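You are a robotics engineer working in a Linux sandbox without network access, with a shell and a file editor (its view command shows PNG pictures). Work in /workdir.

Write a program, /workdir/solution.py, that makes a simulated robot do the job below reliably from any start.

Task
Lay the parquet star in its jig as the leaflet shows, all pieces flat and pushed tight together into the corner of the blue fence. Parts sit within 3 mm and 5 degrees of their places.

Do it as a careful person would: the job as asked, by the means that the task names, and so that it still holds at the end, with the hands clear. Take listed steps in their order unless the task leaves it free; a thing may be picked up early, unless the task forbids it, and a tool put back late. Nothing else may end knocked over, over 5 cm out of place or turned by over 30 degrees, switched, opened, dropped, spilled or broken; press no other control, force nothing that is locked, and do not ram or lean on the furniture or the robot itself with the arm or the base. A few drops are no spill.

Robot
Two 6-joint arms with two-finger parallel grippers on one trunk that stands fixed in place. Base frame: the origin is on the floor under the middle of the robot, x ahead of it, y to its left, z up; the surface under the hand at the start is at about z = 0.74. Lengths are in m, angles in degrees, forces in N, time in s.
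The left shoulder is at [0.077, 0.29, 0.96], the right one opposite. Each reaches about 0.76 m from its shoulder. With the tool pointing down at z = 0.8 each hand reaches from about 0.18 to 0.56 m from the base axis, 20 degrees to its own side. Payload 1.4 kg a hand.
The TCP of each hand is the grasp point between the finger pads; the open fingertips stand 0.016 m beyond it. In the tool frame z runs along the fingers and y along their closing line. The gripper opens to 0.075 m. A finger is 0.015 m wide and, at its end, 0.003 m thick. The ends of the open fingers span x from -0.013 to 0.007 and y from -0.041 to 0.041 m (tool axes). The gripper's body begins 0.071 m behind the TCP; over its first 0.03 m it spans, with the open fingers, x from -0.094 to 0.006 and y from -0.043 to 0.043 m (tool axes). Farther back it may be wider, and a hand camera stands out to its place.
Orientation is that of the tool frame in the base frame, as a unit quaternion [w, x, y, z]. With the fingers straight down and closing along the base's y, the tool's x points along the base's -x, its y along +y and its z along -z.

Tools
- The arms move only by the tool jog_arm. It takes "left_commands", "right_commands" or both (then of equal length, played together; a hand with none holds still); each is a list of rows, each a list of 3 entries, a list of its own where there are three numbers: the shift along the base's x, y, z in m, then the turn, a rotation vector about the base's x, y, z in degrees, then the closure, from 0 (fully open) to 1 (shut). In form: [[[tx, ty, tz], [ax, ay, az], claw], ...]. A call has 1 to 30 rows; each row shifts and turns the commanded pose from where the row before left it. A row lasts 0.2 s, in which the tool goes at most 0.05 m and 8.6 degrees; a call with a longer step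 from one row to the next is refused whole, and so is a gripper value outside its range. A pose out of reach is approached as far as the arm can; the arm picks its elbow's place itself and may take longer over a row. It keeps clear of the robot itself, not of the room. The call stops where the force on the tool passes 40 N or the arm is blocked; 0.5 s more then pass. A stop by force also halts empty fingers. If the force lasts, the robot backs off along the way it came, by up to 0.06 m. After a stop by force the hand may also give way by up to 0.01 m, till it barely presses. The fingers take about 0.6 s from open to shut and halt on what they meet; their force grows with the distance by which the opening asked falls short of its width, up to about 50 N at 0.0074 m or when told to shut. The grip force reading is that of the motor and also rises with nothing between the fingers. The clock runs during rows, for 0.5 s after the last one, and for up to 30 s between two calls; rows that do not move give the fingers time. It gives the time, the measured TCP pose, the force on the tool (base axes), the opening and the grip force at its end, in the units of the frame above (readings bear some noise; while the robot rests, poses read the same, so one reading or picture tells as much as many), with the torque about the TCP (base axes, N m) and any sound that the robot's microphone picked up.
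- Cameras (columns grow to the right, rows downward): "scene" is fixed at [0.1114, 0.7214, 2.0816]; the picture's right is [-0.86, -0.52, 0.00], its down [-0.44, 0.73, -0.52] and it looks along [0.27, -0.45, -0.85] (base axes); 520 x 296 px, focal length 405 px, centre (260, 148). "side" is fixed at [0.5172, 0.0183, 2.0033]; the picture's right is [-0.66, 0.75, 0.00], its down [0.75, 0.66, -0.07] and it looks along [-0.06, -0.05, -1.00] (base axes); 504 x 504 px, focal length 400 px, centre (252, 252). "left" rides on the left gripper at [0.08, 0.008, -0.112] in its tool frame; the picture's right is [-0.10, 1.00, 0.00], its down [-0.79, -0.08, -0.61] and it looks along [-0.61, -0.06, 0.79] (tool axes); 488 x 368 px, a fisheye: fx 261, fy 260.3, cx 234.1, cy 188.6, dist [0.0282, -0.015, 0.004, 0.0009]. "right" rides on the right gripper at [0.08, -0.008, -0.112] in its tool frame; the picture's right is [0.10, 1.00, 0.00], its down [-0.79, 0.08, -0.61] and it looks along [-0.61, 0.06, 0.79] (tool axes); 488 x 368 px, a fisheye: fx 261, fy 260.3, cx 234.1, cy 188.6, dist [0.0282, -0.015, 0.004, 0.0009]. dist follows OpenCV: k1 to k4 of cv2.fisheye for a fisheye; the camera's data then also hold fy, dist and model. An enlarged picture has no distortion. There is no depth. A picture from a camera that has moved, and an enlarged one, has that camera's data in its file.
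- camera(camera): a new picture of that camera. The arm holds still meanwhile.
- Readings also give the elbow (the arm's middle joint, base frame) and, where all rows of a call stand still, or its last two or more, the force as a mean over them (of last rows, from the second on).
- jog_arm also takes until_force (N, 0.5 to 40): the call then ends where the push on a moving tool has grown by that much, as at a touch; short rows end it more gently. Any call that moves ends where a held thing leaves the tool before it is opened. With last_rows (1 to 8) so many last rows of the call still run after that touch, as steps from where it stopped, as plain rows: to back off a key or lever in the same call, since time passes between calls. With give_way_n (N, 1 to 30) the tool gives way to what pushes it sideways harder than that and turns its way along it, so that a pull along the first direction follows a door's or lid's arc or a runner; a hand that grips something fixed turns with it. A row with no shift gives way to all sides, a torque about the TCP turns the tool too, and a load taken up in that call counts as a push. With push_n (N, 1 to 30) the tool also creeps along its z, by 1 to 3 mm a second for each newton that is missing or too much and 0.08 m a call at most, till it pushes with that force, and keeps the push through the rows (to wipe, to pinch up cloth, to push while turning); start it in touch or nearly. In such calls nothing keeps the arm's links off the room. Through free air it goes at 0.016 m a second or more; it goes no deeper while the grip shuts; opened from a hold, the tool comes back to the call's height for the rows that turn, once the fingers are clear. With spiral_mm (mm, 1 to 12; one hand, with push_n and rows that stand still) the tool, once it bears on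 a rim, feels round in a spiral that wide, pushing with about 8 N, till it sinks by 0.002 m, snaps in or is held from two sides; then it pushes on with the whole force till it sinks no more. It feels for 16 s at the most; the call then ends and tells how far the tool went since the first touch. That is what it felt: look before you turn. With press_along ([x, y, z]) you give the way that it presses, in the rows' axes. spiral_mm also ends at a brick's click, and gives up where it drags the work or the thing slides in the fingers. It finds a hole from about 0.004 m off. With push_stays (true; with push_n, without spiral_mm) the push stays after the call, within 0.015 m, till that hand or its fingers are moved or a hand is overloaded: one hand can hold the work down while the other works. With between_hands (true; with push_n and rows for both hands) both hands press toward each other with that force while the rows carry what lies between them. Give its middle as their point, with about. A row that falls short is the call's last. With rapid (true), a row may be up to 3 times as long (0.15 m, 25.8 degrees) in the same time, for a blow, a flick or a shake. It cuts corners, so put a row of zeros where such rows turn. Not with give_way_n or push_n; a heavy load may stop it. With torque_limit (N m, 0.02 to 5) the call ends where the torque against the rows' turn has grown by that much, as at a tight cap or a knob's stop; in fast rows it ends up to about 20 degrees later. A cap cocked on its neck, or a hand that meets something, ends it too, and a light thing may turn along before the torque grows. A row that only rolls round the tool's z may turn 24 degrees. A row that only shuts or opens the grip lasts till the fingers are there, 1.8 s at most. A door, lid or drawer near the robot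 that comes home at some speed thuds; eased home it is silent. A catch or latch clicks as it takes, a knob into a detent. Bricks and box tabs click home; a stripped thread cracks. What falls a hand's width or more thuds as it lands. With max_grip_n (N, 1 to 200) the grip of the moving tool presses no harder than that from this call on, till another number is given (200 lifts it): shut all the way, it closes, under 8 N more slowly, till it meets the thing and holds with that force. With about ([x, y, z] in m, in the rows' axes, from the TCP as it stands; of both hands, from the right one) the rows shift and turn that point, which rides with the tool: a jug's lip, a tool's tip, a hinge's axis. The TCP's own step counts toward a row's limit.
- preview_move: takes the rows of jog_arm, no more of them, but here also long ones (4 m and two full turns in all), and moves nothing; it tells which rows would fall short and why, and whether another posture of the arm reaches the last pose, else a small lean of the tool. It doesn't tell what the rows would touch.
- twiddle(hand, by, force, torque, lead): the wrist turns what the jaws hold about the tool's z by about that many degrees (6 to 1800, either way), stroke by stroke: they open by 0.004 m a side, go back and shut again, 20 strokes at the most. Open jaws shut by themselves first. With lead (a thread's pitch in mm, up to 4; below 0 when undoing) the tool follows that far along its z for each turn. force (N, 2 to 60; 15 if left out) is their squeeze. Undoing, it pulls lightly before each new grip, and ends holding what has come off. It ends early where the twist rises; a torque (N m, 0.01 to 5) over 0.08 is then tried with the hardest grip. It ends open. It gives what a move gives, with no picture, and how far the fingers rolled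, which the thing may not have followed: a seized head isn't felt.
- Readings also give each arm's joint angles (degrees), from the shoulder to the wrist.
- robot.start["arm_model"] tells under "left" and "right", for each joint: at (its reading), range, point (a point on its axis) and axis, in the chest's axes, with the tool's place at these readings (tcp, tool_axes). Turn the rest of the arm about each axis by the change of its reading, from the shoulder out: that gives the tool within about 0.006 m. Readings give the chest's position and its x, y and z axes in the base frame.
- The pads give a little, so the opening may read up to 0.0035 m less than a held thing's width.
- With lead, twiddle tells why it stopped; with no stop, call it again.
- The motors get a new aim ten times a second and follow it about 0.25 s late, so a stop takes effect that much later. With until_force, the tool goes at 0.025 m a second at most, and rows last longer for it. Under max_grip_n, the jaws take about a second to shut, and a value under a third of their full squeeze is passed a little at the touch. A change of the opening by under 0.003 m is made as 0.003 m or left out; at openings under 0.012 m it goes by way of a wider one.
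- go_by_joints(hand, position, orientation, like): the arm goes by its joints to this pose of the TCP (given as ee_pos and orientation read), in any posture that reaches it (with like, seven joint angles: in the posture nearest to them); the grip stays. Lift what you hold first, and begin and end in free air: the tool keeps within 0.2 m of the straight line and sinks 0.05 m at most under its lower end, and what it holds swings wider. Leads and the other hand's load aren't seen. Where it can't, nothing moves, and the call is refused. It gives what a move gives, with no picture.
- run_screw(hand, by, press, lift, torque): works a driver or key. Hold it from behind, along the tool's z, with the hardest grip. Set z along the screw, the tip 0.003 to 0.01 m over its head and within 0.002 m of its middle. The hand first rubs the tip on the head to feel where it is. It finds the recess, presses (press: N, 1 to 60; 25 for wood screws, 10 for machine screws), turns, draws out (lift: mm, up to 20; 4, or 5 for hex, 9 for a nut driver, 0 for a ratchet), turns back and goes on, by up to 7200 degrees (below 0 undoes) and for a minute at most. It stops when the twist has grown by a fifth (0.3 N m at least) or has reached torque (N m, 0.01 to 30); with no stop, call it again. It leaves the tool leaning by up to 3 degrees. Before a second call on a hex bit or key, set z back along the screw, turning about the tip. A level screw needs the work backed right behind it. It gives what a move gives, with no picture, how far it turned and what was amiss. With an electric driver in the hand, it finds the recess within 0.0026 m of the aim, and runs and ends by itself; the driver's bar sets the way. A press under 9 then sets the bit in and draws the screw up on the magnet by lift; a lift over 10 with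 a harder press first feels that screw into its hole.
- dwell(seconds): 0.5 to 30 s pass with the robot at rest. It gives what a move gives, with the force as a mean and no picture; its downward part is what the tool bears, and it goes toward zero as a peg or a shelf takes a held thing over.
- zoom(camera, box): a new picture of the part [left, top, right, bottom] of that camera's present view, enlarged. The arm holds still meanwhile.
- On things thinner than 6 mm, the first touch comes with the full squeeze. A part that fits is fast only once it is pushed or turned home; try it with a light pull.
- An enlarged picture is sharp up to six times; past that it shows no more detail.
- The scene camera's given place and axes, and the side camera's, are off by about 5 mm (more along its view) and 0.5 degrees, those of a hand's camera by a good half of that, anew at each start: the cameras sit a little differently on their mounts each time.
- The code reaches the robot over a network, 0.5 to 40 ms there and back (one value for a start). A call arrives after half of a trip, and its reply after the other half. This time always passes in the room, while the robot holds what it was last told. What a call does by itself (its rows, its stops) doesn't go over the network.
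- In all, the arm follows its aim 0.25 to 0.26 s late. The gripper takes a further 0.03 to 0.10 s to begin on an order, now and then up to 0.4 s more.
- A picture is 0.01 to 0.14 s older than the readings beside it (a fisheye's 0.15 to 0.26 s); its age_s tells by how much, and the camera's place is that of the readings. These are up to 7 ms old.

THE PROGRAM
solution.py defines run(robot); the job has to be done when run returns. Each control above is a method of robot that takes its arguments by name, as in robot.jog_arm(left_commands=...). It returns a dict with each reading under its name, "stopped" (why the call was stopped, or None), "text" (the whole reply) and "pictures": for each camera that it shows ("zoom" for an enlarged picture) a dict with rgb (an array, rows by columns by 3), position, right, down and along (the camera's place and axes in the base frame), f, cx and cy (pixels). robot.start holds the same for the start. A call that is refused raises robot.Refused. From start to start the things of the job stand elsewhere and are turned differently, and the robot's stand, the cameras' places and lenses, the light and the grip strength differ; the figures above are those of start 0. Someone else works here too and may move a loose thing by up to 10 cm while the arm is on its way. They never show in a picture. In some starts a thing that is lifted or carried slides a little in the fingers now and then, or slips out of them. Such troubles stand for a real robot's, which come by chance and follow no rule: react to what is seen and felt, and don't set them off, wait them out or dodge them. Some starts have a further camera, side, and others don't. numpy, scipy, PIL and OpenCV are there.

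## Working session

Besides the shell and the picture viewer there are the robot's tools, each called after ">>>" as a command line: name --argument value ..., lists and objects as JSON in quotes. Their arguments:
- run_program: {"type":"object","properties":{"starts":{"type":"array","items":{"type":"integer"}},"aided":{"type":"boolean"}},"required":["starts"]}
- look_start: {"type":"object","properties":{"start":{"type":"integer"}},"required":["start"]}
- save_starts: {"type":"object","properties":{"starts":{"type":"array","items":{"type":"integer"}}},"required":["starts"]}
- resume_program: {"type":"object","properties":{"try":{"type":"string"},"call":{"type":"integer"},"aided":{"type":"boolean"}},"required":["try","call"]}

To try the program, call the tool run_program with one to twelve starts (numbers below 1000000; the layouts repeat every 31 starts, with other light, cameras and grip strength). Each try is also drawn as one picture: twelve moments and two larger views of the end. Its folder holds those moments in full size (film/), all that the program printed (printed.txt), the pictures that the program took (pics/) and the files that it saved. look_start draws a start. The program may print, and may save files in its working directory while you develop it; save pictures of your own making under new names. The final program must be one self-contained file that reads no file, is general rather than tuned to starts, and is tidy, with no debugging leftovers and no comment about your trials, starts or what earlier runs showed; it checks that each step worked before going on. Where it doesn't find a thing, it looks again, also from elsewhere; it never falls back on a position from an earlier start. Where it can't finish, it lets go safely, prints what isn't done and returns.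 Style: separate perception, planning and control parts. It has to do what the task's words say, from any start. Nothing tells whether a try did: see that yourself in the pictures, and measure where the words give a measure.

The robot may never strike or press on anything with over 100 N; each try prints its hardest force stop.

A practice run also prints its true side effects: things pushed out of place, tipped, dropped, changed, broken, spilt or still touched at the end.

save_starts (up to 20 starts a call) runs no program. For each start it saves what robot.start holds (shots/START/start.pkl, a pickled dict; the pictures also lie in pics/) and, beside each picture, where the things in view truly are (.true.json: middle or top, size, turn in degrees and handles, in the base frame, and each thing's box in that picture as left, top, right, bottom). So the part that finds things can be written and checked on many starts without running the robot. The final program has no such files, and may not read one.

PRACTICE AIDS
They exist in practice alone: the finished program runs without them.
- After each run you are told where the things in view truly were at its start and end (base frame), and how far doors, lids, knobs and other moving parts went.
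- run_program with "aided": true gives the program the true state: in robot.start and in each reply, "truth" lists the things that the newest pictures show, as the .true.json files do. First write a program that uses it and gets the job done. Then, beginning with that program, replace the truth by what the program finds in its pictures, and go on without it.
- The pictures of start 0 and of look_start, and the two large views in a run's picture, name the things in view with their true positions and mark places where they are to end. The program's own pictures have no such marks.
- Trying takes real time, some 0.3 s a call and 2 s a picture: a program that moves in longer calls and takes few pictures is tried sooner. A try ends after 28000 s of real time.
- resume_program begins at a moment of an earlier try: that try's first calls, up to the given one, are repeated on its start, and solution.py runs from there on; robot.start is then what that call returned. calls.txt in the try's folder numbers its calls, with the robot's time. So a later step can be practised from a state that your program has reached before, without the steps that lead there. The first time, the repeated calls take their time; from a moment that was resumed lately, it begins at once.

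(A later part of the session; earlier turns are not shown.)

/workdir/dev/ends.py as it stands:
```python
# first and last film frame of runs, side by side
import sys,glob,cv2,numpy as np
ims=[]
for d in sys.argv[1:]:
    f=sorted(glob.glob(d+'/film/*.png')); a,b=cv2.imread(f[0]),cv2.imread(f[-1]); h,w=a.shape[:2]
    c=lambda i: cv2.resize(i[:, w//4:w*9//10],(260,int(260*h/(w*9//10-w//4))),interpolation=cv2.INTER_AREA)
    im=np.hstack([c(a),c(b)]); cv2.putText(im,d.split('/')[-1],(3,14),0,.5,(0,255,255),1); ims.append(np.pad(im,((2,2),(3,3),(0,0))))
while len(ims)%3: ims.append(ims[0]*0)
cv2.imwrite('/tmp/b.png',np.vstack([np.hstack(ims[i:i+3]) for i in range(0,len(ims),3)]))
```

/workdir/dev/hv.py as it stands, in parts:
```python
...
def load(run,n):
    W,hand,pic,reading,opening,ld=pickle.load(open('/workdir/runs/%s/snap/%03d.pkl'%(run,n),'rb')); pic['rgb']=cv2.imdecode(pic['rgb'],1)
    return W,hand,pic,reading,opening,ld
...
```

View /tmp/a.png

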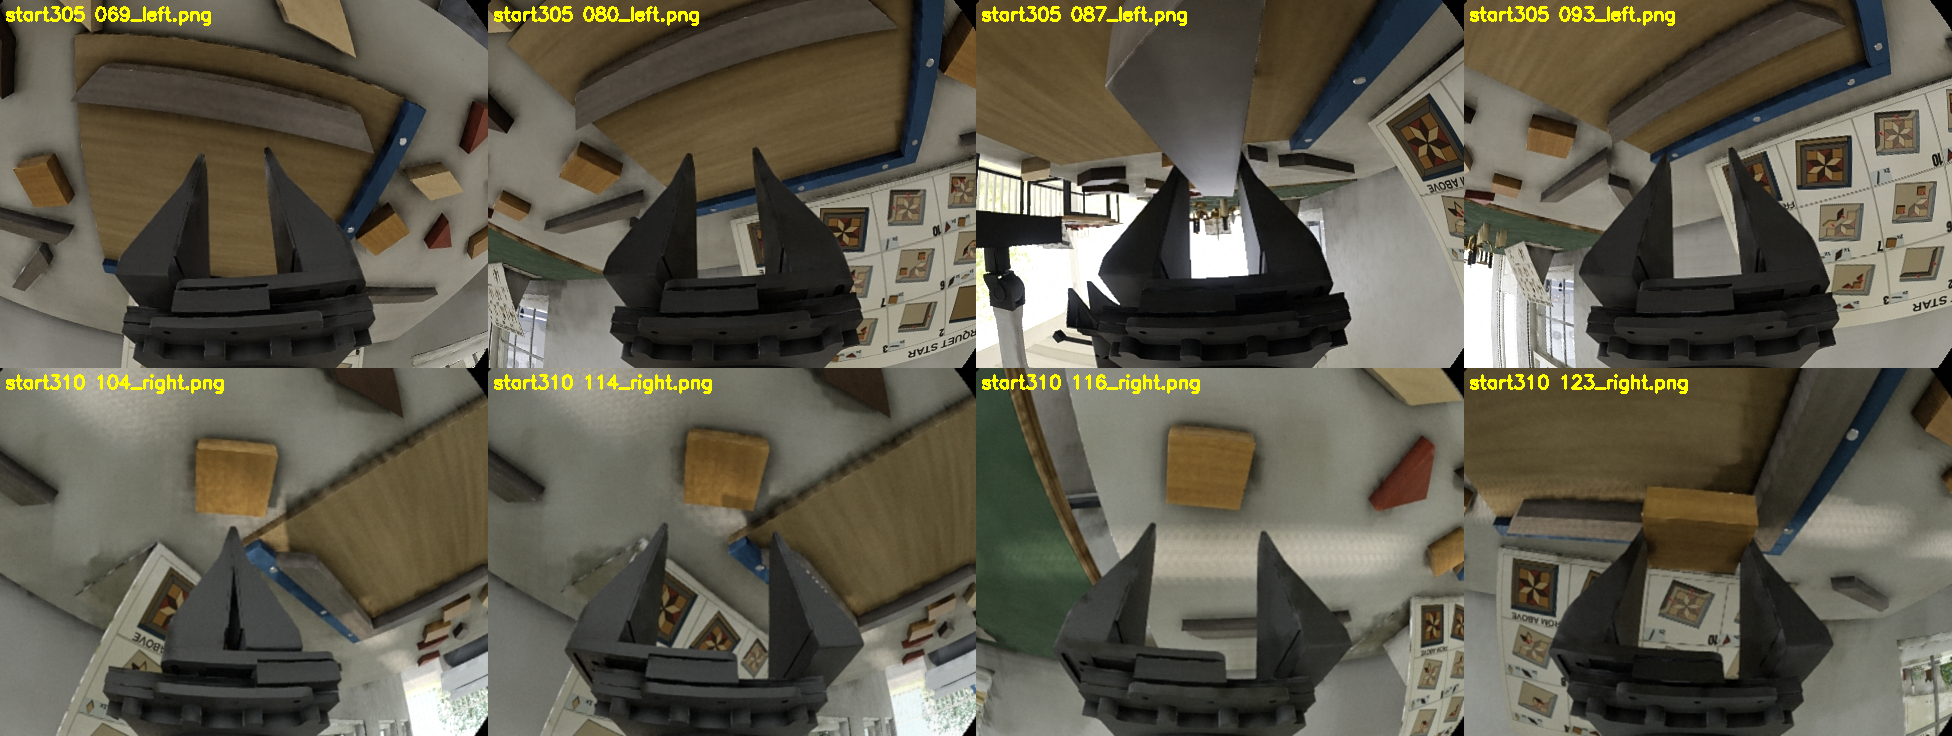

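>>> run_program --starts '[312,313,314,315,316,317,318,319,320,321,322,323]'

```text
start 312: the program ran to its end; ended at 2106 s after 762 calls; force stops 0; side effects: none; picture: runs/070_start312/film.png
truly, at the start (base frame, m): maple diamond middle [0.322, 0.235, 0.749], turned -94.0 degrees; walnut diamond middle [0.303, -0.312, 0.749], turned -85.0 degrees; maple diamond middle [0.302, -0.038, 0.749], turned 116.0 degrees; walnut diamond middle [0.394, -0.263, 0.749], turned -72.0 degrees; maple diamond middle [0.317, -0.453, 0.749], turned -97.0 degrees; walnut diamond middle [0.404, 0.508, 0.749], turned 60.0 degrees; maple diamond middle [0.407, -0.394, 0.749], turned -78.0 degrees; walnut diamond middle [0.38, 0.357, 0.749], turned -71.0 degrees; oak square middle [0.465, 0.187, 0.749], turned -109.0 degrees; cherry triangle middle [0.774, 0.312, 0.749], turned -56.0 degrees; ash border strip middle [0.552, 0.319, 0.749], turned -90.0 degrees; oak square middle [0.486, -0.218, 0.749], turned -96.0 degrees; cherry triangle middle [0.694, -0.406, 0.749], turned -39.0 degrees; ash border strip middle [0.572, -0.299, 0.749], turned -93.0 degrees; oak square middle [0.477, 0.312, 0.749], turned -35.0 degrees; cherry triangle middle [0.284, 0.389, 0.749], turned -174.0 degrees
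truly, at the end (base frame, m): maple diamond middle [0.452, 0.048, 0.761], turned -67.0 degrees; walnut diamond middle [0.452, -0.045, 0.761], turned -112.0 degrees; maple diamond middle [0.425, -0.018, 0.761], turned 23.0 degrees; walnut diamond middle [0.491, 0.048, 0.761], turned -112.0 degrees; maple diamond middle [0.491, -0.045, 0.761], turned -68.0 degrees; walnut diamond middle [0.518, -0.018, 0.761], turned -22.0 degrees; maple diamond middle [0.518, 0.021, 0.761], turned 22.0 degrees; walnut diamond middle [0.425, 0.021, 0.761], turned -22.0 degrees; oak square middle [0.406, -0.064, 0.761], turned 90.0 degrees; cherry triangle middle [0.397, 0.002, 0.761], turned -90.0 degrees; ash border strip middle [0.578, 0.001, 0.761], turned 90.0 degrees; oak square middle [0.537, -0.064, 0.761], turned 180.0 degrees; cherry triangle middle [0.545, 0.001, 0.761], turned 90.0 degrees; ash border strip middle [0.471, 0.108, 0.761], turned -180.0 degrees; oak square middle [0.537, 0.067, 0.761], turned -180.0 degrees; cherry triangle middle [0.471, -0.072, 0.761], turned 0.0 degrees
The parquet star is laid.

start 313: the program ran to its end; ended at 2019 s after 720 calls; force stops 0; side effects: none; picture: runs/070_start313/film.png
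truly, at the start (base frame, m): maple diamond middle [0.354, 0.179, 0.749], turned -61.0 degrees; walnut diamond middle [0.332, -0.187, 0.749], turned -89.0 degrees; maple diamond middle [0.44, 0.185, 0.749], turned -92.0 degrees; walnut diamond middle [0.418, -0.242, 0.749], turned -65.0 degrees; maple diamond middle [0.388, -0.366, 0.749], turned -105.0 degrees; walnut diamond middle [0.334, 0.041, 0.749], turned 64.0 degrees; maple diamond middle [0.371, -0.475, 0.749], turned -7.0 degrees; walnut diamond middle [0.372, 0.328, 0.749], turned -171.0 degrees; oak square middle [0.515, 0.165, 0.749], turned -82.0 degrees; cherry triangle middle [0.368, 0.476, 0.749], turned 9.0 degrees; ash border strip middle [0.625, 0.276, 0.749], turned -89.0 degrees; oak square middle [0.511, -0.26, 0.749], turned -35.0 degrees; cherry triangle middle [0.484, -0.591, 0.749], turned -79.0 degrees; ash border strip middle [0.591, -0.363, 0.749], turned -92.0 degrees; oak square middle [0.516, 0.284, 0.749], turned -127.0 degrees; cherry triangle middle [0.468, 0.447, 0.749], turned -103.0 degrees
truly, at the end (base frame, m): maple diamond middle [0.474, -0.068, 0.761], turned -157.0 degrees; walnut diamond middle [0.475, -0.03, 0.761], turned -23.0 degrees; maple diamond middle [0.502, -0.002, 0.761], turned -67.0 degrees; walnut diamond middle [0.568, -0.068, 0.761], turned -23.0 degrees; maple diamond middle [0.568, -0.029, 0.761], turned 22.0 degrees; walnut diamond middle [0.541, -0.002, 0.761], turned 68.0 degrees; maple diamond middle [0.541, -0.096, 0.761], turned -68.0 degrees; walnut diamond middle [0.502, -0.096, 0.761], turned 68.0 degrees; oak square middle [0.456, -0.115, 0.761], turned -179.0 degrees; cherry triangle middle [0.447, -0.048, 0.761], turned -90.0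 degrees; ash border strip middle [0.521, 0.058, 0.761], turned 180.0 degrees; oak square middle [0.587, 0.017, 0.761], turned -90.0 degrees; cherry triangle middle [0.595, -0.049, 0.761], turned 90.0 degrees; ash border strip middle [0.628, -0.05, 0.761], turned 90.0 degrees; oak square middle [0.456, 0.017, 0.761], turned -90.0 degrees; cherry triangle middle [0.521, -0.124, 0.761], turned 1.0 degrees
The parquet star is laid.

start 314: the program ran to its end; ended at 1745 s after 655 calls; force stops 0; side effects: none; picture: runs/070_start314/film.png
truly, at the start (base frame, m): maple diamond middle [0.206, 0.086, 0.749], turned 78.0 degrees; walnut diamond middle [0.291, -0.19, 0.749], turned -96.0 degrees; maple diamond middle [0.286, 0.566, 0.749], turned 12.0 degrees; walnut diamond middle [0.409, -0.163, 0.749], turned 15.0 degrees; maple diamond middle [0.293, -0.362, 0.749], turned -75.0 degrees; walnut diamond middle [0.52, 0.535, 0.749], turned 14.0 degrees; maple diamond middle [0.401, -0.476, 0.749], turned 77.0 degrees; walnut diamond middle [0.248, 0.367, 0.749], turned -107.0 degrees; oak square middle [0.45, 0.251, 0.749], turned -18.0 degrees; cherry triangle middle [0.663, 0.319, 0.749], turned -30.0 degrees; ash border strip middle [0.515, 0.355, 0.749], turned -90.0 degrees; oak square middle [0.602, 0.127, 0.749], turned 76.0 degrees; cherry triangle middle [0.451, -0.267, 0.749], turned 99.0 degrees; ash border strip middle [0.522, -0.242, 0.749], turned -93.0 degrees; oak square middle [0.424, 0.382, 0.749], turned -31.0 degrees; cherry triangle middle [0.305, 0.259, 0.749], turned 163.0 degrees
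truly, at the end (base frame, m): maple diamond middle [0.373, 0.032, 0.761], turned 23.0 degrees; walnut diamond middle [0.375, 0.071, 0.761], turned -22.0 degrees; maple diamond middle [0.402, 0.098, 0.761], turned -67.0 degrees; walnut diamond middle [0.468, 0.032, 0.761], turned -23.0 degrees; maple diamond middle [0.441, 0.005, 0.761], turned 113.0 degrees; walnut diamond middle [0.441, 0.098, 0.761], turned -112.0 degrees; maple diamond middle [0.468, 0.071, 0.761], turned -158.0 degrees; walnut diamond middle [0.402, 0.005, 0.761], turned 68.0 degrees; oak square middle [0.487, -0.016, 0.761], turned -90.0 degrees; cherry triangle middle [0.421, -0.023, 0.761], turned 0.0 degrees; ash border strip middle [0.528, 0.05, 0.761], turned 90.0 degrees; oak square middle [0.355, 0.117, 0.761], turned 0.0 degrees; cherry triangle middle [0.495, 0.051, 0.761], turned 90.0 degrees; ash border strip middle [0.421, -0.057, 0.761], turned 0.0 degrees; oak square middle [0.487, 0.117, 0.761], turned -90.0 degrees; cherry triangle middle [0.347, 0.052, 0.761], turned -90.0 degrees
The parquet star is laid.

start 315: the program ran to its end; ended at 2188 s after 796 calls; force stops 0; side effects: none; picture: runs/070_start315/film.png
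truly, at the start (base frame, m): maple diamond middle [0.416, 0.21, 0.749], turned -92.0 degrees; walnut diamond middle [0.389, -0.393, 0.749], turned 56.0 degrees; maple diamond middle [0.496, 0.174, 0.749], turned -101.0 degrees; walnut diamond middle [0.462, -0.246, 0.749], turned 3.0 degrees; maple diamond middle [0.404, -0.536, 0.749], turned -96.0 degrees; walnut diamond middle [0.384, 0.406, 0.749], turned -61.0 degrees; maple diamond middle [0.485, -0.39, 0.749], turned -101.0 degrees; walnut diamond middle [0.503, 0.333, 0.749], turned -67.0 degrees; oak square middle [0.578, 0.214, 0.749], turned 78.0 degrees; cherry triangle middle [0.467, 0.482, 0.749], turned -86.0 degrees; ash border strip middle [0.658, 0.245, 0.749], turned -89.0 degrees; oak square middle [0.587, -0.264, 0.749], turned -83.0 degrees; cherry triangle middle [0.486, -0.537, 0.749], turned -99.0 degrees; ash border strip middle [0.665, -0.355, 0.749], turned -90.0 degrees; oak square middle [0.397, 0.071, 0.749], turned -93.0 degrees; cherry triangle middle [0.646, 0.451, 0.749], turned 45.0 degrees
truly, at the end (base frame, m): maple diamond middle [0.525, -0.068, 0.761], turned -158.0 degrees; walnut diamond middle [0.618, -0.068, 0.761], turned 158.0 degrees; maple diamond middle [0.552, -0.002, 0.761], turned -68.0 degrees; walnut diamond middle [0.591, -0.002, 0.761], turned 67.0 degrees; maple diamond middle [0.618, -0.029, 0.761], turned 22.0 degrees; walnut diamond middle [0.525, -0.029, 0.761], turned 157.0 degrees; maple diamond middle [0.591, -0.095, 0.761], turned -68.0 degrees; walnut diamond middle [0.552, -0.095, 0.761], turned -113.0 degrees; oak square middle [0.506, 0.017, 0.761], turned 90.0 degrees; cherry triangle middle [0.571, 0.025, 0.761], turned 180.0 degrees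; ash border strip middle [0.571, 0.058, 0.761], turned -180.0 degrees; oak square middle [0.637, -0.114, 0.761], turned -90.0 degrees; cherry triangle middle [0.645, -0.049, 0.761], turned 90.0 degrees; ash border strip middle [0.678, -0.049, 0.761], turned 90.0 degrees; oak square middle [0.505, -0.114, 0.761], turned -90.0 degrees; cherry triangle middle [0.571, -0.123, 0.761], turned 0.0 degrees
The parquet star is laid.

start 316: the program ran to its end; ended at 2597 s after 920 calls; force stops 0; side effects: none; picture: runs/070_start316/film.png
truly, at the start (base frame, m): maple diamond middle [0.352, 0.208, 0.749], turned -121.0 degrees; walnut diamond middle [0.353, -0.318, 0.749], turned -93.0 degrees; maple diamond middle [0.521, 0.218, 0.749], turned 14.0 degrees; walnut diamond middle [0.339, -0.13, 0.749], turned -63.0 degrees; maple diamond middle [0.355, -0.458, 0.749], turned -89.0 degrees; walnut diamond middle [0.314, 0.458, 0.749], turned 95.0 degrees; maple diamond middle [0.43, -0.359, 0.749], turned -91.0 degrees; walnut diamond middle [0.422, 0.345, 0.749], turned -109.0 degrees; oak square middle [0.324, 0.105, 0.749], turned 175.0 degrees; cherry triangle middle [0.534, 0.382, 0.749], turned -25.0 degrees; ash border strip middle [0.612, 0.301, 0.749], turned -92.0 degrees; oak square middle [0.754, -0.29, 0.749], turned 157.0 degrees; cherry triangle middle [0.549, -0.386, 0.749], turned 90.0 degrees; ash border strip middle [0.625, -0.289, 0.749], turned -89.0 degrees; oak square middle [0.405, 0.491, 0.749], turned -49.0 degrees; cherry triangle middle [0.59, 0.528, 0.749], turned 86.0 degrees
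truly, at the end (base frame, m): maple diamond middle [0.502, 0.048, 0.761], turned -67.0 degrees; walnut diamond middle [0.568, -0.018, 0.761], turned -22.0 degrees; maple diamond middle [0.568, 0.021, 0.761], turned 23.0 degrees; walnut diamond middle [0.502, -0.045, 0.761], turned -112.0 degrees; maple diamond middle [0.475, -0.018, 0.761], turned 23.0 degrees; walnut diamond middle [0.475, 0.021, 0.761], turned 158.0 degrees; maple diamond middle [0.541, -0.047, 0.761], turned -68.0 degrees; walnut diamond middle [0.541, 0.048, 0.761], turned 68.0 degrees; oak square middle [0.455, 0.067, 0.761], turned -90.0 degrees; cherry triangle middle [0.52, -0.074, 0.761], turned 1.0 degrees; ash border strip middle [0.628, 0.001, 0.761], turned 90.0 degrees; oak square middle [0.456, -0.065, 0.761], turned -90.0 degrees; cherry triangle middle [0.521, 0.075, 0.761], turned -180.0 degrees; ash border strip middle [0.521, 0.108, 0.761], turned 180.0 degrees; oak square middle [0.587, 0.067, 0.761], turned 0.0 degrees; cherry triangle middle [0.447, 0.001, 0.761], turned -90.0 degrees
The parquet star is laid.

start 317: the program ran to its end; ended at 2480 s after 884 calls; force stops 0; side effects: none; picture: runs/070_start317/film.png
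truly, at the start (base frame, m): maple diamond middle [0.288, 0.146, 0.749], turned -110.0 degrees; walnut diamond middle [0.252, -0.189, 0.749], turned -85.0 degrees; maple diamond middle [0.296, 0.273, 0.749], turned -175.0 degrees; walnut diamond middle [0.369, -0.241, 0.749], turned -87.0 degrees; maple diamond middle [0.274, -0.369, 0.749], turned -155.0 degrees; walnut diamond middle [0.319, 0.387, 0.749], turned 95.0 degrees; maple diamond middle [0.471, -0.346, 0.749], turned -90.0 degrees; walnut diamond middle [0.384, 0.368, 0.749], turned -91.0 degrees; oak square middle [0.394, 0.201, 0.749], turned -90.0 degrees; cherry triangle middle [0.461, 0.286, 0.749], turned -72.0 degrees; ash border strip middle [0.551, 0.31, 0.749], turned -98.0 degrees; oak square middle [0.465, -0.25, 0.749], turned -93.0 degrees; cherry triangle middle [0.36, -0.491, 0.749], turned -169.0 degrees; ash border strip middle [0.546, -0.435, 0.749], turned -87.0 degrees; oak square middle [0.715, 0.265, 0.749], turned -109.0 degrees; cherry triangle middle [0.503, 0.508, 0.749], turned -22.0 degrees
truly, at the end (base frame, m): maple diamond middle [0.452, 0.048, 0.761], turned -67.0 degrees; walnut diamond middle [0.452, -0.046, 0.761], turned 67.0 degrees; maple diamond middle [0.425, -0.018, 0.761], turned 22.0 degrees; walnut diamond middle [0.491, 0.048, 0.761], turned -112.0 degrees; maple diamond middle [0.491, -0.045, 0.761], turned 112.0 degrees; walnut diamond middle [0.423, 0.021, 0.761], turned 157.0 degrees; maple diamond middle [0.518, 0.021, 0.761], turned 22.0 degrees; walnut diamond middle [0.518, -0.018, 0.761], turned 157.0 degrees; oak square middle [0.537, 0.067, 0.761], turned 0.0 degrees; cherry triangle middle [0.397, 0.001, 0.761], turned -90.0 degrees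; ash border strip middle [0.578, 0.001, 0.761], turned 90.0 degrees; oak square middle [0.406, 0.067, 0.761], turned -90.0 degrees; cherry triangle middle [0.545, 0.001, 0.761], turned 90.0 degrees; ash border strip middle [0.471, 0.108, 0.761], turned -180.0 degrees; oak square middle [0.405, -0.064, 0.761], turned 180.0 degrees; cherry triangle middle [0.472, -0.073, 0.761], turned -1.0 degrees
The parquet star is laid.

start 318: the program ran to its end; ended at 2504 s after 952 calls; force stops 0; side effects: none; picture: runs/070_start318/film.png
truly, at the start (base frame, m): maple diamond middle [0.31, 0.099, 0.749], turned -113.0 degrees; walnut diamond middle [0.275, -0.185, 0.749], turned -55.0 degrees; maple diamond middle [0.39, 0.093, 0.749], turned -94.0 degrees; walnut diamond middle [0.326, -0.339, 0.749], turned -156.0 degrees; maple diamond middle [0.27, -0.461, 0.749], turned -58.0 degrees; walnut diamond middle [0.304, 0.226, 0.749], turned -105.0 degrees; maple diamond middle [0.377, -0.454, 0.749], turned -76.0 degrees; walnut diamond middle [0.39, 0.226, 0.749], turned -90.0 degrees; oak square middle [0.464, 0.156, 0.749], turned 76.0 degrees; cherry triangle middle [0.364, 0.359, 0.749], turned -5.0 degrees; ash border strip middle [0.565, 0.155, 0.749], turned -90.0 degrees; oak square middle [0.666, -0.527, 0.749], turned -178.0 degrees; cherry triangle middle [0.699, -0.381, 0.749], turned 167.0 degrees; ash border strip middle [0.471, -0.448, 0.749], turned -88.0 degrees; oak square middle [0.284, -0.03, 0.749], turned 42.0 degrees; cherry triangle middle [0.503, 0.298, 0.749], turned 71.0 degrees
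truly, at the end (base frame, m): maple diamond middle [0.491, -0.195, 0.761], turned 112.0 degrees; walnut diamond middle [0.424, -0.129, 0.761], turned -22.0 degrees; maple diamond middle [0.452, -0.102, 0.761], turned 113.0 degrees; walnut diamond middle [0.518, -0.168, 0.761], turned 157.0 degrees; maple diamond middle [0.424, -0.168, 0.761], turned 23.0 degrees; walnut diamond middle [0.452, -0.195, 0.761], turned -112.0 degrees; maple diamond middle [0.518, -0.129, 0.761], turned 22.0 degrees; walnut diamond middle [0.491, -0.102, 0.761], turned -112.0 degrees; oak square middle [0.405, -0.083, 0.761], turned 0.0 degrees; cherry triangle middle [0.397, -0.148, 0.761], turned -90.0 degrees; ash border strip middle [0.471, -0.042, 0.761], turned 180.0 degrees; oak square middle [0.406, -0.215, 0.761], turned -90.0 degrees; cherry triangle middle [0.471, -0.075, 0.761], turned -180.0 degrees; ash border strip middle [0.578, -0.149, 0.761], turned 90.0 degrees; oak square middle [0.537, -0.214, 0.761], turned 90.0 degrees; cherry triangle middle [0.47, -0.223, 0.761], turned 1.0 degrees
The parquet star is laid.

start 319: the program ran to its end; ended at 1953 s after 736 calls; force stops 0; side effects: none; picture: runs/070_start319/film.png
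truly, at the start (base frame, m): maple diamond middle [0.217, 0.041, 0.749], turned 65.0 degrees; walnut diamond middle [0.23, -0.316, 0.749], turned -93.0 degrees; maple diamond middle [0.429, 0.18, 0.749], turned -120.0 degrees; walnut diamond middle [0.398, -0.38, 0.749], turned -180.0 degrees; maple diamond middle [0.349, -0.474, 0.749], turned 33.0 degrees; walnut diamond middle [0.269, 0.375, 0.749], turned -2.0 degrees; maple diamond middle [0.439, -0.474, 0.749], turned 90.0 degrees; walnut diamond middle [0.348, 0.272, 0.749], turned -90.0 degrees; oak square middle [0.241, -0.062, 0.749], turned 175.0 degrees; cherry triangle middle [0.45, 0.281, 0.749], turned -164.0 degrees; ash border strip middle [0.527, 0.217, 0.749], turned -91.0 degrees; oak square middle [0.344, -0.302, 0.749], turned -100.0 degrees; cherry triangle middle [0.316, -0.61, 0.749], turned 128.0 degrees; ash border strip middle [0.507, -0.418, 0.749], turned -95.0 degrees; oak square middle [0.257, 0.21, 0.749], turned 59.0 degrees; cherry triangle middle [0.44, 0.378, 0.749], turned -47.0 degrees
truly, at the end (base frame, m): maple diamond middle [0.375, -0.118, 0.761], turned 22.0 degrees; walnut diamond middle [0.402, -0.145, 0.761], turned -113.0 degrees; maple diamond middle [0.441, -0.145, 0.761], turned -68.0 degrees; walnut diamond middle [0.468, -0.118, 0.761], turned 157.0 degrees; maple diamond middle [0.402, -0.052, 0.761], turned -67.0 degrees; walnut diamond middle [0.374, -0.079, 0.761], turned -22.0 degrees; maple diamond middle [0.468, -0.079, 0.761], turned -158.0 degrees; walnut diamond middle [0.441, -0.052, 0.761], turned -112.0 degrees; oak square middle [0.487, -0.164, 0.761], turned 180.0 degrees; cherry triangle middle [0.421, -0.025, 0.761], turned -180.0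 degrees; ash border strip middle [0.421, 0.008, 0.761], turned 180.0 degrees; oak square middle [0.487, -0.033, 0.761], turned 180.0 degrees; cherry triangle middle [0.495, -0.099, 0.761], turned 90.0 degrees; ash border strip middle [0.528, -0.099, 0.761], turned 90.0 degrees; oak square middle [0.355, -0.033, 0.761], turned 0.0 degrees; cherry triangle middle [0.421, -0.172, 0.761], turned 0.0 degrees
The parquet star is laid.

start 320: the program ran to its end; ended at 2483 s after 894 calls; force stops 0; side effects: none; picture: runs/070_start320/film.png
truly, at the start (base frame, m): maple diamond middle [0.336, 0.18, 0.749], turned -83.0 degrees; walnut diamond middle [0.342, -0.224, 0.749], turned 90.0 degrees; maple diamond middle [0.524, 0.219, 0.749], turned -83.0 degrees; walnut diamond middle [0.417, -0.261, 0.749], turned -93.0 degrees; maple diamond middle [0.336, -0.361, 0.749], turned -84.0 degrees; walnut diamond middle [0.348, 0.321, 0.749], turned 149.0 degrees; maple diamond middle [0.464, -0.553, 0.749], turned -170.0 degrees; walnut diamond middle [0.451, 0.377, 0.749], turned -91.0 degrees; oak square middle [0.792, 0.345, 0.749], turned 91.0 degrees; cherry triangle middle [0.427, 0.214, 0.749], turned 166.0 degrees; ash border strip middle [0.605, 0.297, 0.749], turned -90.0 degrees; oak square middle [0.324, -0.032, 0.749], turned -104.0 degrees; cherry triangle middle [0.356, -0.475, 0.749], turned -85.0 degrees; ash border strip middle [0.617, -0.33, 0.749], turned 96.0 degrees; oak square middle [0.535, 0.321, 0.749], turned -71.0 degrees; cherry triangle middle [0.548, 0.488, 0.749], turned 19.0 degrees
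truly, at the end (base frame, m): maple diamond middle [0.502, 0.048, 0.761], turned -67.0 degrees; walnut diamond middle [0.502, -0.045, 0.761], turned 68.0 degrees; maple diamond middle [0.568, 0.021, 0.761], turned -158.0 degrees; walnut diamond middle [0.568, -0.018, 0.761], turned -23.0 degrees; maple diamond middle [0.475, -0.018, 0.761], turned 23.0 degrees; walnut diamond middle [0.475, 0.021, 0.761], turned 158.0 degrees; maple diamond middle [0.541, -0.045, 0.761], turned -68.0 degrees; walnut diamond middle [0.541, 0.048, 0.761], turned -112.0 degrees; oak square middle [0.456, -0.064, 0.761], turned 0.0 degrees; cherry triangle middle [0.595, 0.001, 0.761], turned 90.0 degrees; ash border strip middle [0.628, 0.0, 0.761], turned 90.0 degrees; oak square middle [0.455, 0.067, 0.761], turned -90.0 degrees; cherry triangle middle [0.521, -0.072, 0.761], turned 0.0 degrees; ash border strip middle [0.521, 0.108, 0.761], turned -180.0 degrees; oak square middle [0.587, 0.067, 0.761], turned -90.0 degrees; cherry triangle middle [0.448, 0.001, 0.761], turned -90.0 degrees
The parquet star is laid.

start 321: the program ran to its end; ended at 2105 s after 762 calls; force stops 0; side effects: none; picture: runs/070_start321/film.png
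truly, at the start (base frame, m): maple diamond middle [0.403, 0.166, 0.749], turned -154.0 degrees; walnut diamond middle [0.287, -0.291, 0.749], turned 100.0 degrees; maple diamond middle [0.289, 0.075, 0.749], turned -67.0 degrees; walnut diamond middle [0.29, -0.154, 0.749], turned -98.0 degrees; maple diamond middle [0.29, -0.414, 0.749], turned -95.0 degrees; walnut diamond middle [0.264, 0.353, 0.749], turned -129.0 degrees; maple diamond middle [0.393, -0.353, 0.749], turned -78.0 degrees; walnut diamond middle [0.43, 0.293, 0.749], turned -12.0 degrees; oak square middle [0.478, 0.421, 0.749], turned 139.0 degrees; cherry triangle middle [0.648, 0.343, 0.749], turned 163.0 degrees; ash border strip middle [0.564, 0.244, 0.749], turned -85.0 degrees; oak square middle [0.48, -0.254, 0.749], turned -98.0 degrees; cherry triangle middle [0.562, -0.526, 0.749], turned 171.0 degrees; ash border strip middle [0.564, -0.342, 0.749], turned -89.0 degrees; oak square middle [0.291, 0.193, 0.749], turned -162.0 degrees; cherry triangle middle [0.367, 0.451, 0.749], turned -59.0 degrees
truly, at the end (base frame, m): maple diamond middle [0.452, -0.002, 0.761], turned 113.0 degrees; walnut diamond middle [0.425, -0.029, 0.761], turned -22.0 degrees; maple diamond middle [0.425, -0.068, 0.761], turned 23.0 degrees; walnut diamond middle [0.518, -0.068, 0.761], turned 157.0 degrees; maple diamond middle [0.491, -0.096, 0.761], turned -68.0 degrees; walnut diamond middle [0.452, -0.096, 0.761], turned 68.0 degrees; maple diamond middle [0.518, -0.029, 0.761], turned 22.0 degrees; walnut diamond middle [0.491, -0.002, 0.761], turned -112.0 degrees; oak square middle [0.405, 0.017, 0.761], turned 90.0 degrees; cherry triangle middle [0.398, -0.049, 0.761], turned -90.0 degrees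; ash border strip middle [0.471, 0.058, 0.761], turned 180.0 degrees; oak square middle [0.537, -0.114, 0.761], turned 180.0 degrees; cherry triangle middle [0.471, 0.025, 0.761], turned 180.0 degrees; ash border strip middle [0.578, -0.049, 0.761], turned 90.0 degrees; oak square middle [0.406, -0.115, 0.761], turned -179.0 degrees; cherry triangle middle [0.472, -0.123, 0.761], turned 0.0 degrees
The parquet star is laid.

start 322: the program ran to its end; ended at 2044 s after 751 calls; force stops 0; side effects: none; picture: runs/070_start322/film.png
truly, at the start (base frame, m): maple diamond middle [0.298, 0.291, 0.749], turned -75.0 degrees; walnut diamond middle [0.298, -0.191, 0.749], turned 73.0 degrees; maple diamond middle [0.372, 0.262, 0.749], turned -86.0 degrees; walnut diamond middle [0.384, -0.173, 0.749], turned 88.0 degrees; maple diamond middle [0.319, -0.322, 0.749], turned -46.0 degrees; walnut diamond middle [0.385, 0.417, 0.749], turned -87.0 degrees; maple diamond middle [0.439, -0.319, 0.749], turned -149.0 degrees; walnut diamond middle [0.395, 0.533, 0.749], turned -178.0 degrees; oak square middle [0.472, 0.258, 0.749], turned -91.0 degrees; cherry triangle middle [0.46, 0.398, 0.749], turned 74.0 degrees; ash border strip middle [0.533, 0.348, 0.749], turned -91.0 degrees; oak square middle [0.502, -0.152, 0.749], turned -64.0 degrees; cherry triangle middle [0.403, -0.419, 0.749], turned 160.0 degrees; ash border strip middle [0.565, -0.255, 0.749], turned -90.0 degrees; oak square middle [0.703, 0.358, 0.749], turned 39.0 degrees; cherry triangle middle [0.62, 0.544, 0.749], turned -54.0 degrees
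truly, at the end (base frame, m): maple diamond middle [0.452, 0.098, 0.761], turned -67.0 degrees; walnut diamond middle [0.452, 0.005, 0.761], turned 67.0 degrees; maple diamond middle [0.518, 0.071, 0.761], turned 22.0 degrees; walnut diamond middle [0.491, 0.098, 0.761], turned 67.0 degrees; maple diamond middle [0.425, 0.032, 0.761], turned 22.0 degrees; walnut diamond middle [0.425, 0.071, 0.761], turned -22.0 degrees; maple diamond middle [0.491, 0.005, 0.761], turned 112.0 degrees; walnut diamond middle [0.518, 0.032, 0.761], turned 157.0 degrees; oak square middle [0.537, 0.117, 0.761], turned 180.0 degrees; cherry triangle middle [0.545, 0.052, 0.761], turned 90.0 degrees; ash border strip middle [0.578, 0.051, 0.761], turned 90.0 degrees; oak square middle [0.537, -0.014, 0.761], turned -90.0 degrees; cherry triangle middle [0.471, 0.125, 0.761], turned -180.0 degrees; ash border strip middle [0.471, 0.158, 0.761], turned -180.0 degrees; oak square middle [0.405, -0.014, 0.761], turned -90.0 degrees; cherry triangle middle [0.397, 0.051, 0.761], turned -90.0 degrees
The parquet star is laid.

start 323: the program ran to its end; ended at 2012 s after 720 calls; force stops 0; side effects: none; picture: runs/070_start323/film.png
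truly, at the start (base frame, m): maple diamond middle [0.268, 0.165, 0.749], turned -52.0 degrees; walnut diamond middle [0.294, -0.115, 0.749], turned -119.0 degrees; maple diamond middle [0.359, 0.273, 0.749], turned -91.0 degrees; walnut diamond middle [0.432, -0.146, 0.749], turned 8.0 degrees; maple diamond middle [0.354, -0.245, 0.749], turned 52.0 degrees; walnut diamond middle [0.426, 0.51, 0.749], turned 88.0 degrees; maple diamond middle [0.382, -0.409, 0.749], turned -101.0 degrees; walnut diamond middle [0.311, 0.411, 0.749], turned -96.0 degrees; oak square middle [0.483, 0.245, 0.749], turned -98.0 degrees; cherry triangle middle [0.439, 0.419, 0.749], turned -1.0 degrees; ash border strip middle [0.568, 0.35, 0.749], turned -89.0 degrees; oak square middle [0.717, -0.279, 0.749], turned 117.0 degrees; cherry triangle middle [0.489, -0.348, 0.749], turned 161.0 degrees; ash border strip middle [0.575, -0.278, 0.749], turned -88.0 degrees; oak square middle [0.487, 0.338, 0.749], turned -176.0 degrees; cherry triangle middle [0.545, 0.546, 0.749], turned 92.0 degrees
truly, at the end (base frame, m): maple diamond middle [0.425, 0.032, 0.761], turned -158.0 degrees; walnut diamond middle [0.452, 0.005, 0.761], turned -113.0 degrees; maple diamond middle [0.518, 0.071, 0.761], turned 23.0 degrees; walnut diamond middle [0.518, 0.032, 0.761], turned -22.0 degrees; maple diamond middle [0.491, 0.005, 0.761], turned -68.0 degrees; walnut diamond middle [0.491, 0.098, 0.761], turned -112.0 degrees; maple diamond middle [0.452, 0.098, 0.761], turned -67.0 degrees; walnut diamond middle [0.425, 0.071, 0.761], turned 158.0 degrees; oak square middle [0.405, 0.117, 0.761], turned -180.0 degrees; cherry triangle middle [0.471, -0.022, 0.761], turned 0.0 degrees;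 ash border strip middle [0.471, 0.158, 0.761], turned 180.0 degrees; oak square middle [0.405, -0.014, 0.761], turned 180.0 degrees; cherry triangle middle [0.471, 0.125, 0.761], turned -180.0 degrees; ash border strip middle [0.578, 0.051, 0.761], turned 90.0 degrees; oak square middle [0.537, 0.117, 0.761], turned -180.0 degrees; cherry triangle middle [0.396, 0.05, 0.761], turned -91.0 degrees
The parquet star is laid.
```

```bash
cd /workdir/dev; python ends.py ../runs/070_*; cat > /tmp/c.py <<'E'
import sys,glob,json,cv2,numpy as np
rows=[]
for d in sys.argv[1:]:
    fs=[f for f in sorted(glob.glob(d+'/pics/*_zoom.json'),key=lambda f:int(f.split('/')[-1].split('_')[0])) if json.load(open(f))['position'][2]<1.4][-3:]
    ims=[cv2.resize(cv2.imread(f[:-4]+'png'),(320,320),interpolation=cv2.INTER_AREA) for f in fs]
    ims=[ims[0][90:],ims[1][:230],ims[2][:230]]
    ims=[np.clip(i.astype(np.float32)*100/np.median(i),0,255).astype(np.uint8) for i in ims]
    row=np.hstack(ims); cv2.putText(row,d[-8:],(5,20),0,.6,(0,255,255),2); rows.append(np.pad(row,((2,2),(3,3),(0,0))))
cv2.imwrite('/tmp/a.png',np.vstack([np.hstack(rows[i:i+2]) for i in range(0,len(rows),2)]))
E
python /tmp/c.py ../runs/070_*; cd ../runs; for d in 070_*; do echo "$d stops: $(head -n -3 $d/calls.txt | grep dwell | awk '{printf "%s ",$1}')"; done
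```

```text
070_start312 stops: 
070_start313 stops: 
070_start314 stops: 
070_start315 stops: 
070_start316 stops: 
070_start317 stops: 
070_start318 stops: 
070_start319 stops: 332 
070_start320 stops: 
070_start321 stops: 
070_start322 stops: 45 
070_start323 stops: 35 
```

View /tmp/a.png

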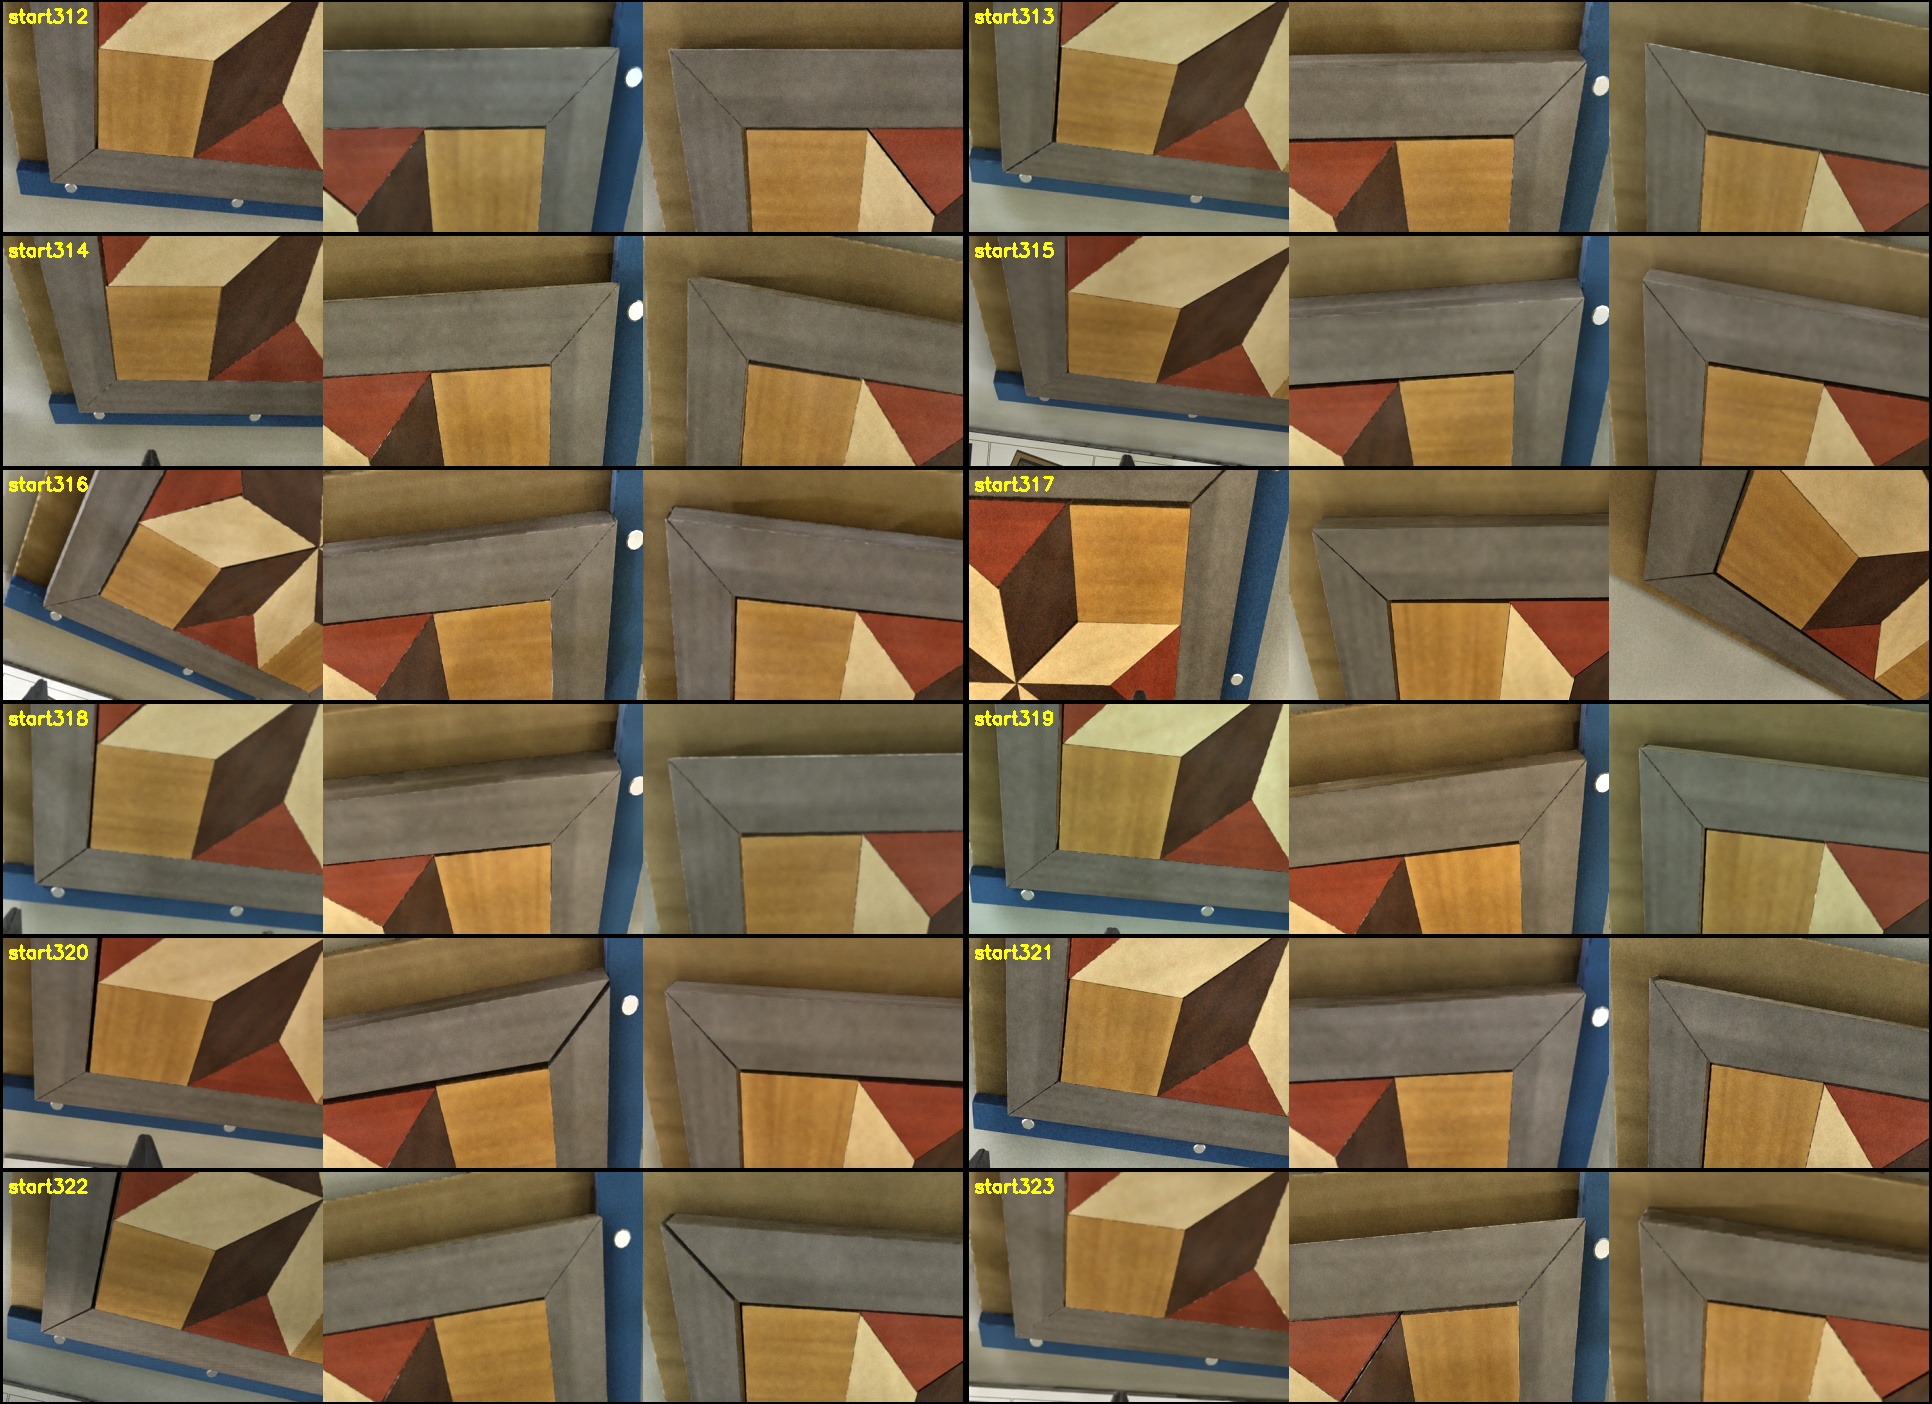

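View /tmp/b.png

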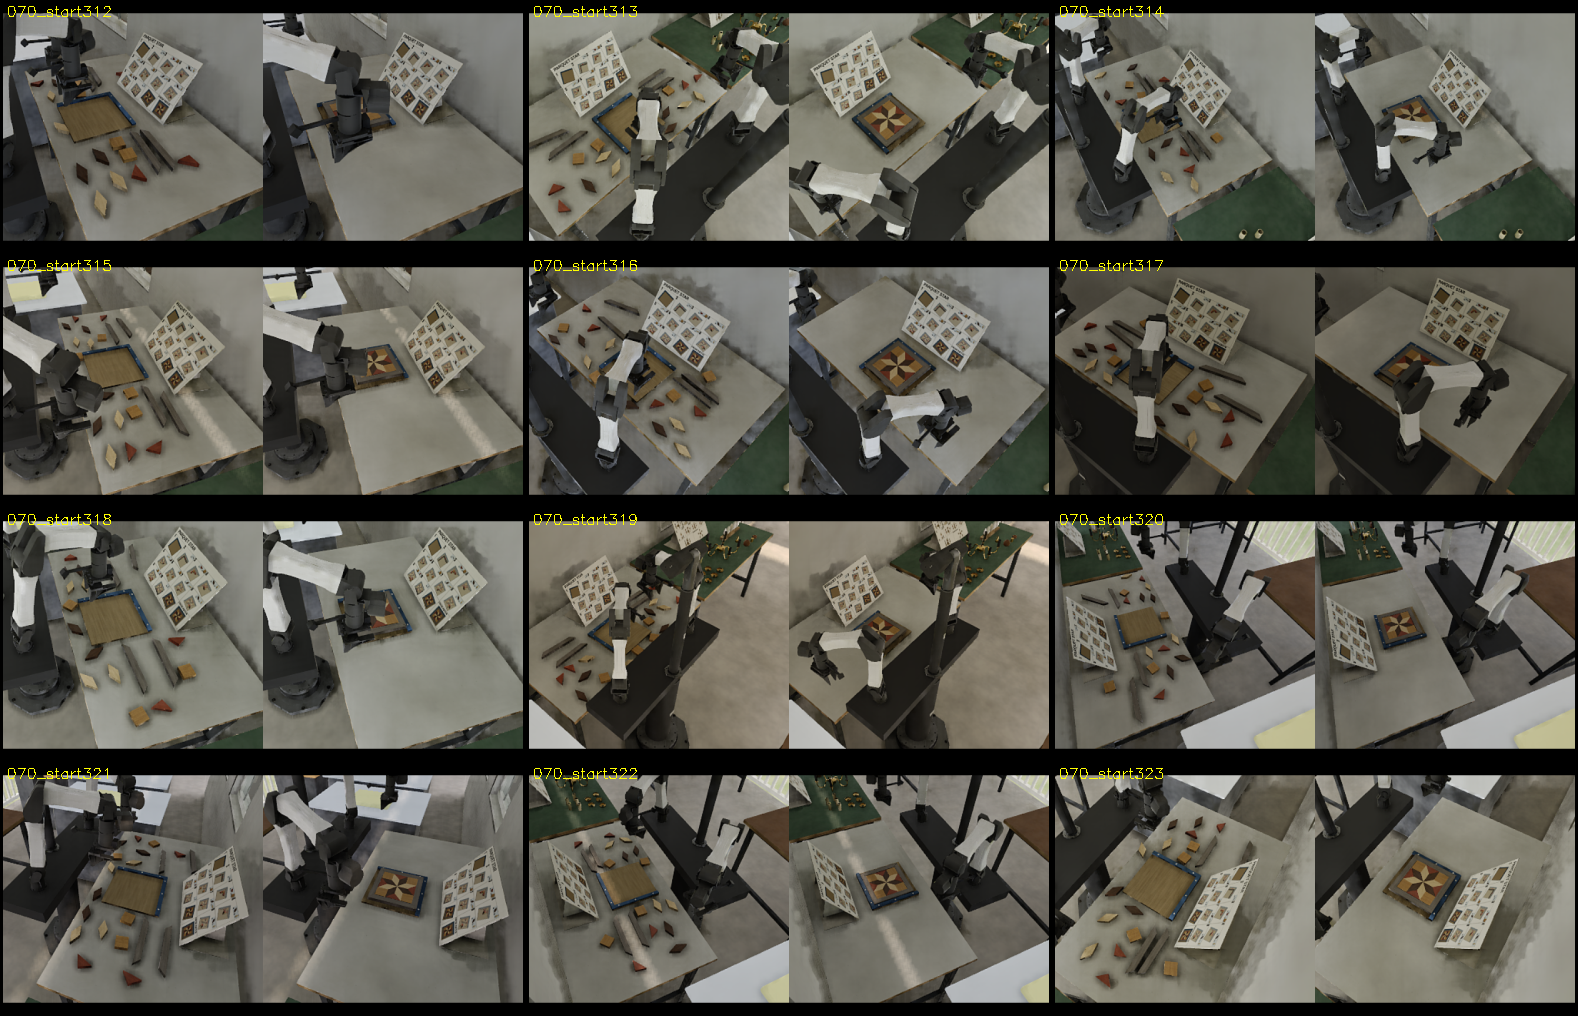

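```bash
cd /workdir/runs; python - <<'E'
import glob,cv2,numpy as np
def num(f): return int(f.split('/')[-1].split('_')[0])
def tile(f,t,size):
    i=cv2.resize(cv2.imread(f),size,interpolation=cv2.INTER_AREA); i=np.clip(i.astype(np.float32)*100/np.median(i),0,255).astype(np.uint8)
    cv2.putText(i,t+' '+f.split('/')[-1],(5,16),0,.5,(0,255,255),1); return i
rows=[]
z=lambda d: sorted(glob.glob(d+'/pics/*_zoom.png'),key=num)
rows.append(np.hstack([tile(f,'317',(400,400)) for f in z('070_start317')[-5:-1]]))
rows.append(np.hstack([tile(f,'322',(400,400)) for f in z('070_start322')[-4:]]))
for d,n in (('070_start319',332),('070_start322',45),('070_start323',35)):
    calls=[l.split() for l in open(d+'/calls.txt') if l.split() and l.split()[0].isdigit()]
    k=sum(1 for c in calls if int(c[0])<n and c[-1] in('camera','zoom'))
    fs=[f for f in sorted(glob.glob(d+'/pics/*.png'),key=num) if num(f)]
    print(d,' '.join(f'{c[0]}:{c[1]}:{c[-1][:3]}' for c in calls[n-8:n+8]))
    rows.append(np.hstack([tile(f,d[-3:],(400,270)) for f in fs[k-1:k+3]]))
cv2.imwrite('/tmp/a.png',np.vstack(rows))
E
tail -22 070_start317/calls.txt | awk '{printf "%s ",$4}'
```

```text
070_start319 325:878.0:jog 326:878.0:cam 327:880.7:jog 328:882.6:jog 329:883.7:jog 330:885.1:jog 331:891.5:jog 332:893.0:dwe 333:894.1:jog 334:896.0:jog 335:896.0:cam 336:900.7:jog 337:902.4:jog 338:903.8:jog 339:907.5:jog 340:907.5:cam
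070_start322 38:103.5:jog 39:109.0:jog 40:109.0:cam 41:114.0:jog 42:116.0:jog 43:116.9:jog 44:121.3:jog 45:122.8:dwe 46:123.7:jog 47:130.2:jog 48:130.9:jog 49:130.9:cam 50:134.8:jog 51:134.8:cam 52:139.4:jog 53:139.4:cam
070_start323 28:68.4:cam 29:74.6:jog 30:74.6:cam 31:80.8:jog 32:82.8:jog 33:84.2:jog 34:86.3:jog 35:87.8:dwe 36:89.3:jog 37:94.9:jog 38:94.9:cam 39:101.3:jog 40:107.3:jog 41:107.3:cam 42:114.4:jog 43:115.1:jog
zoom jog_arm jog_arm jog_arm jog_arm camera zoom jog_arm jog_arm jog_arm jog_arm camera zoom jog_arm jog_arm jog_arm jog_arm camera zoom dwell jog_arm jog_arm 
```

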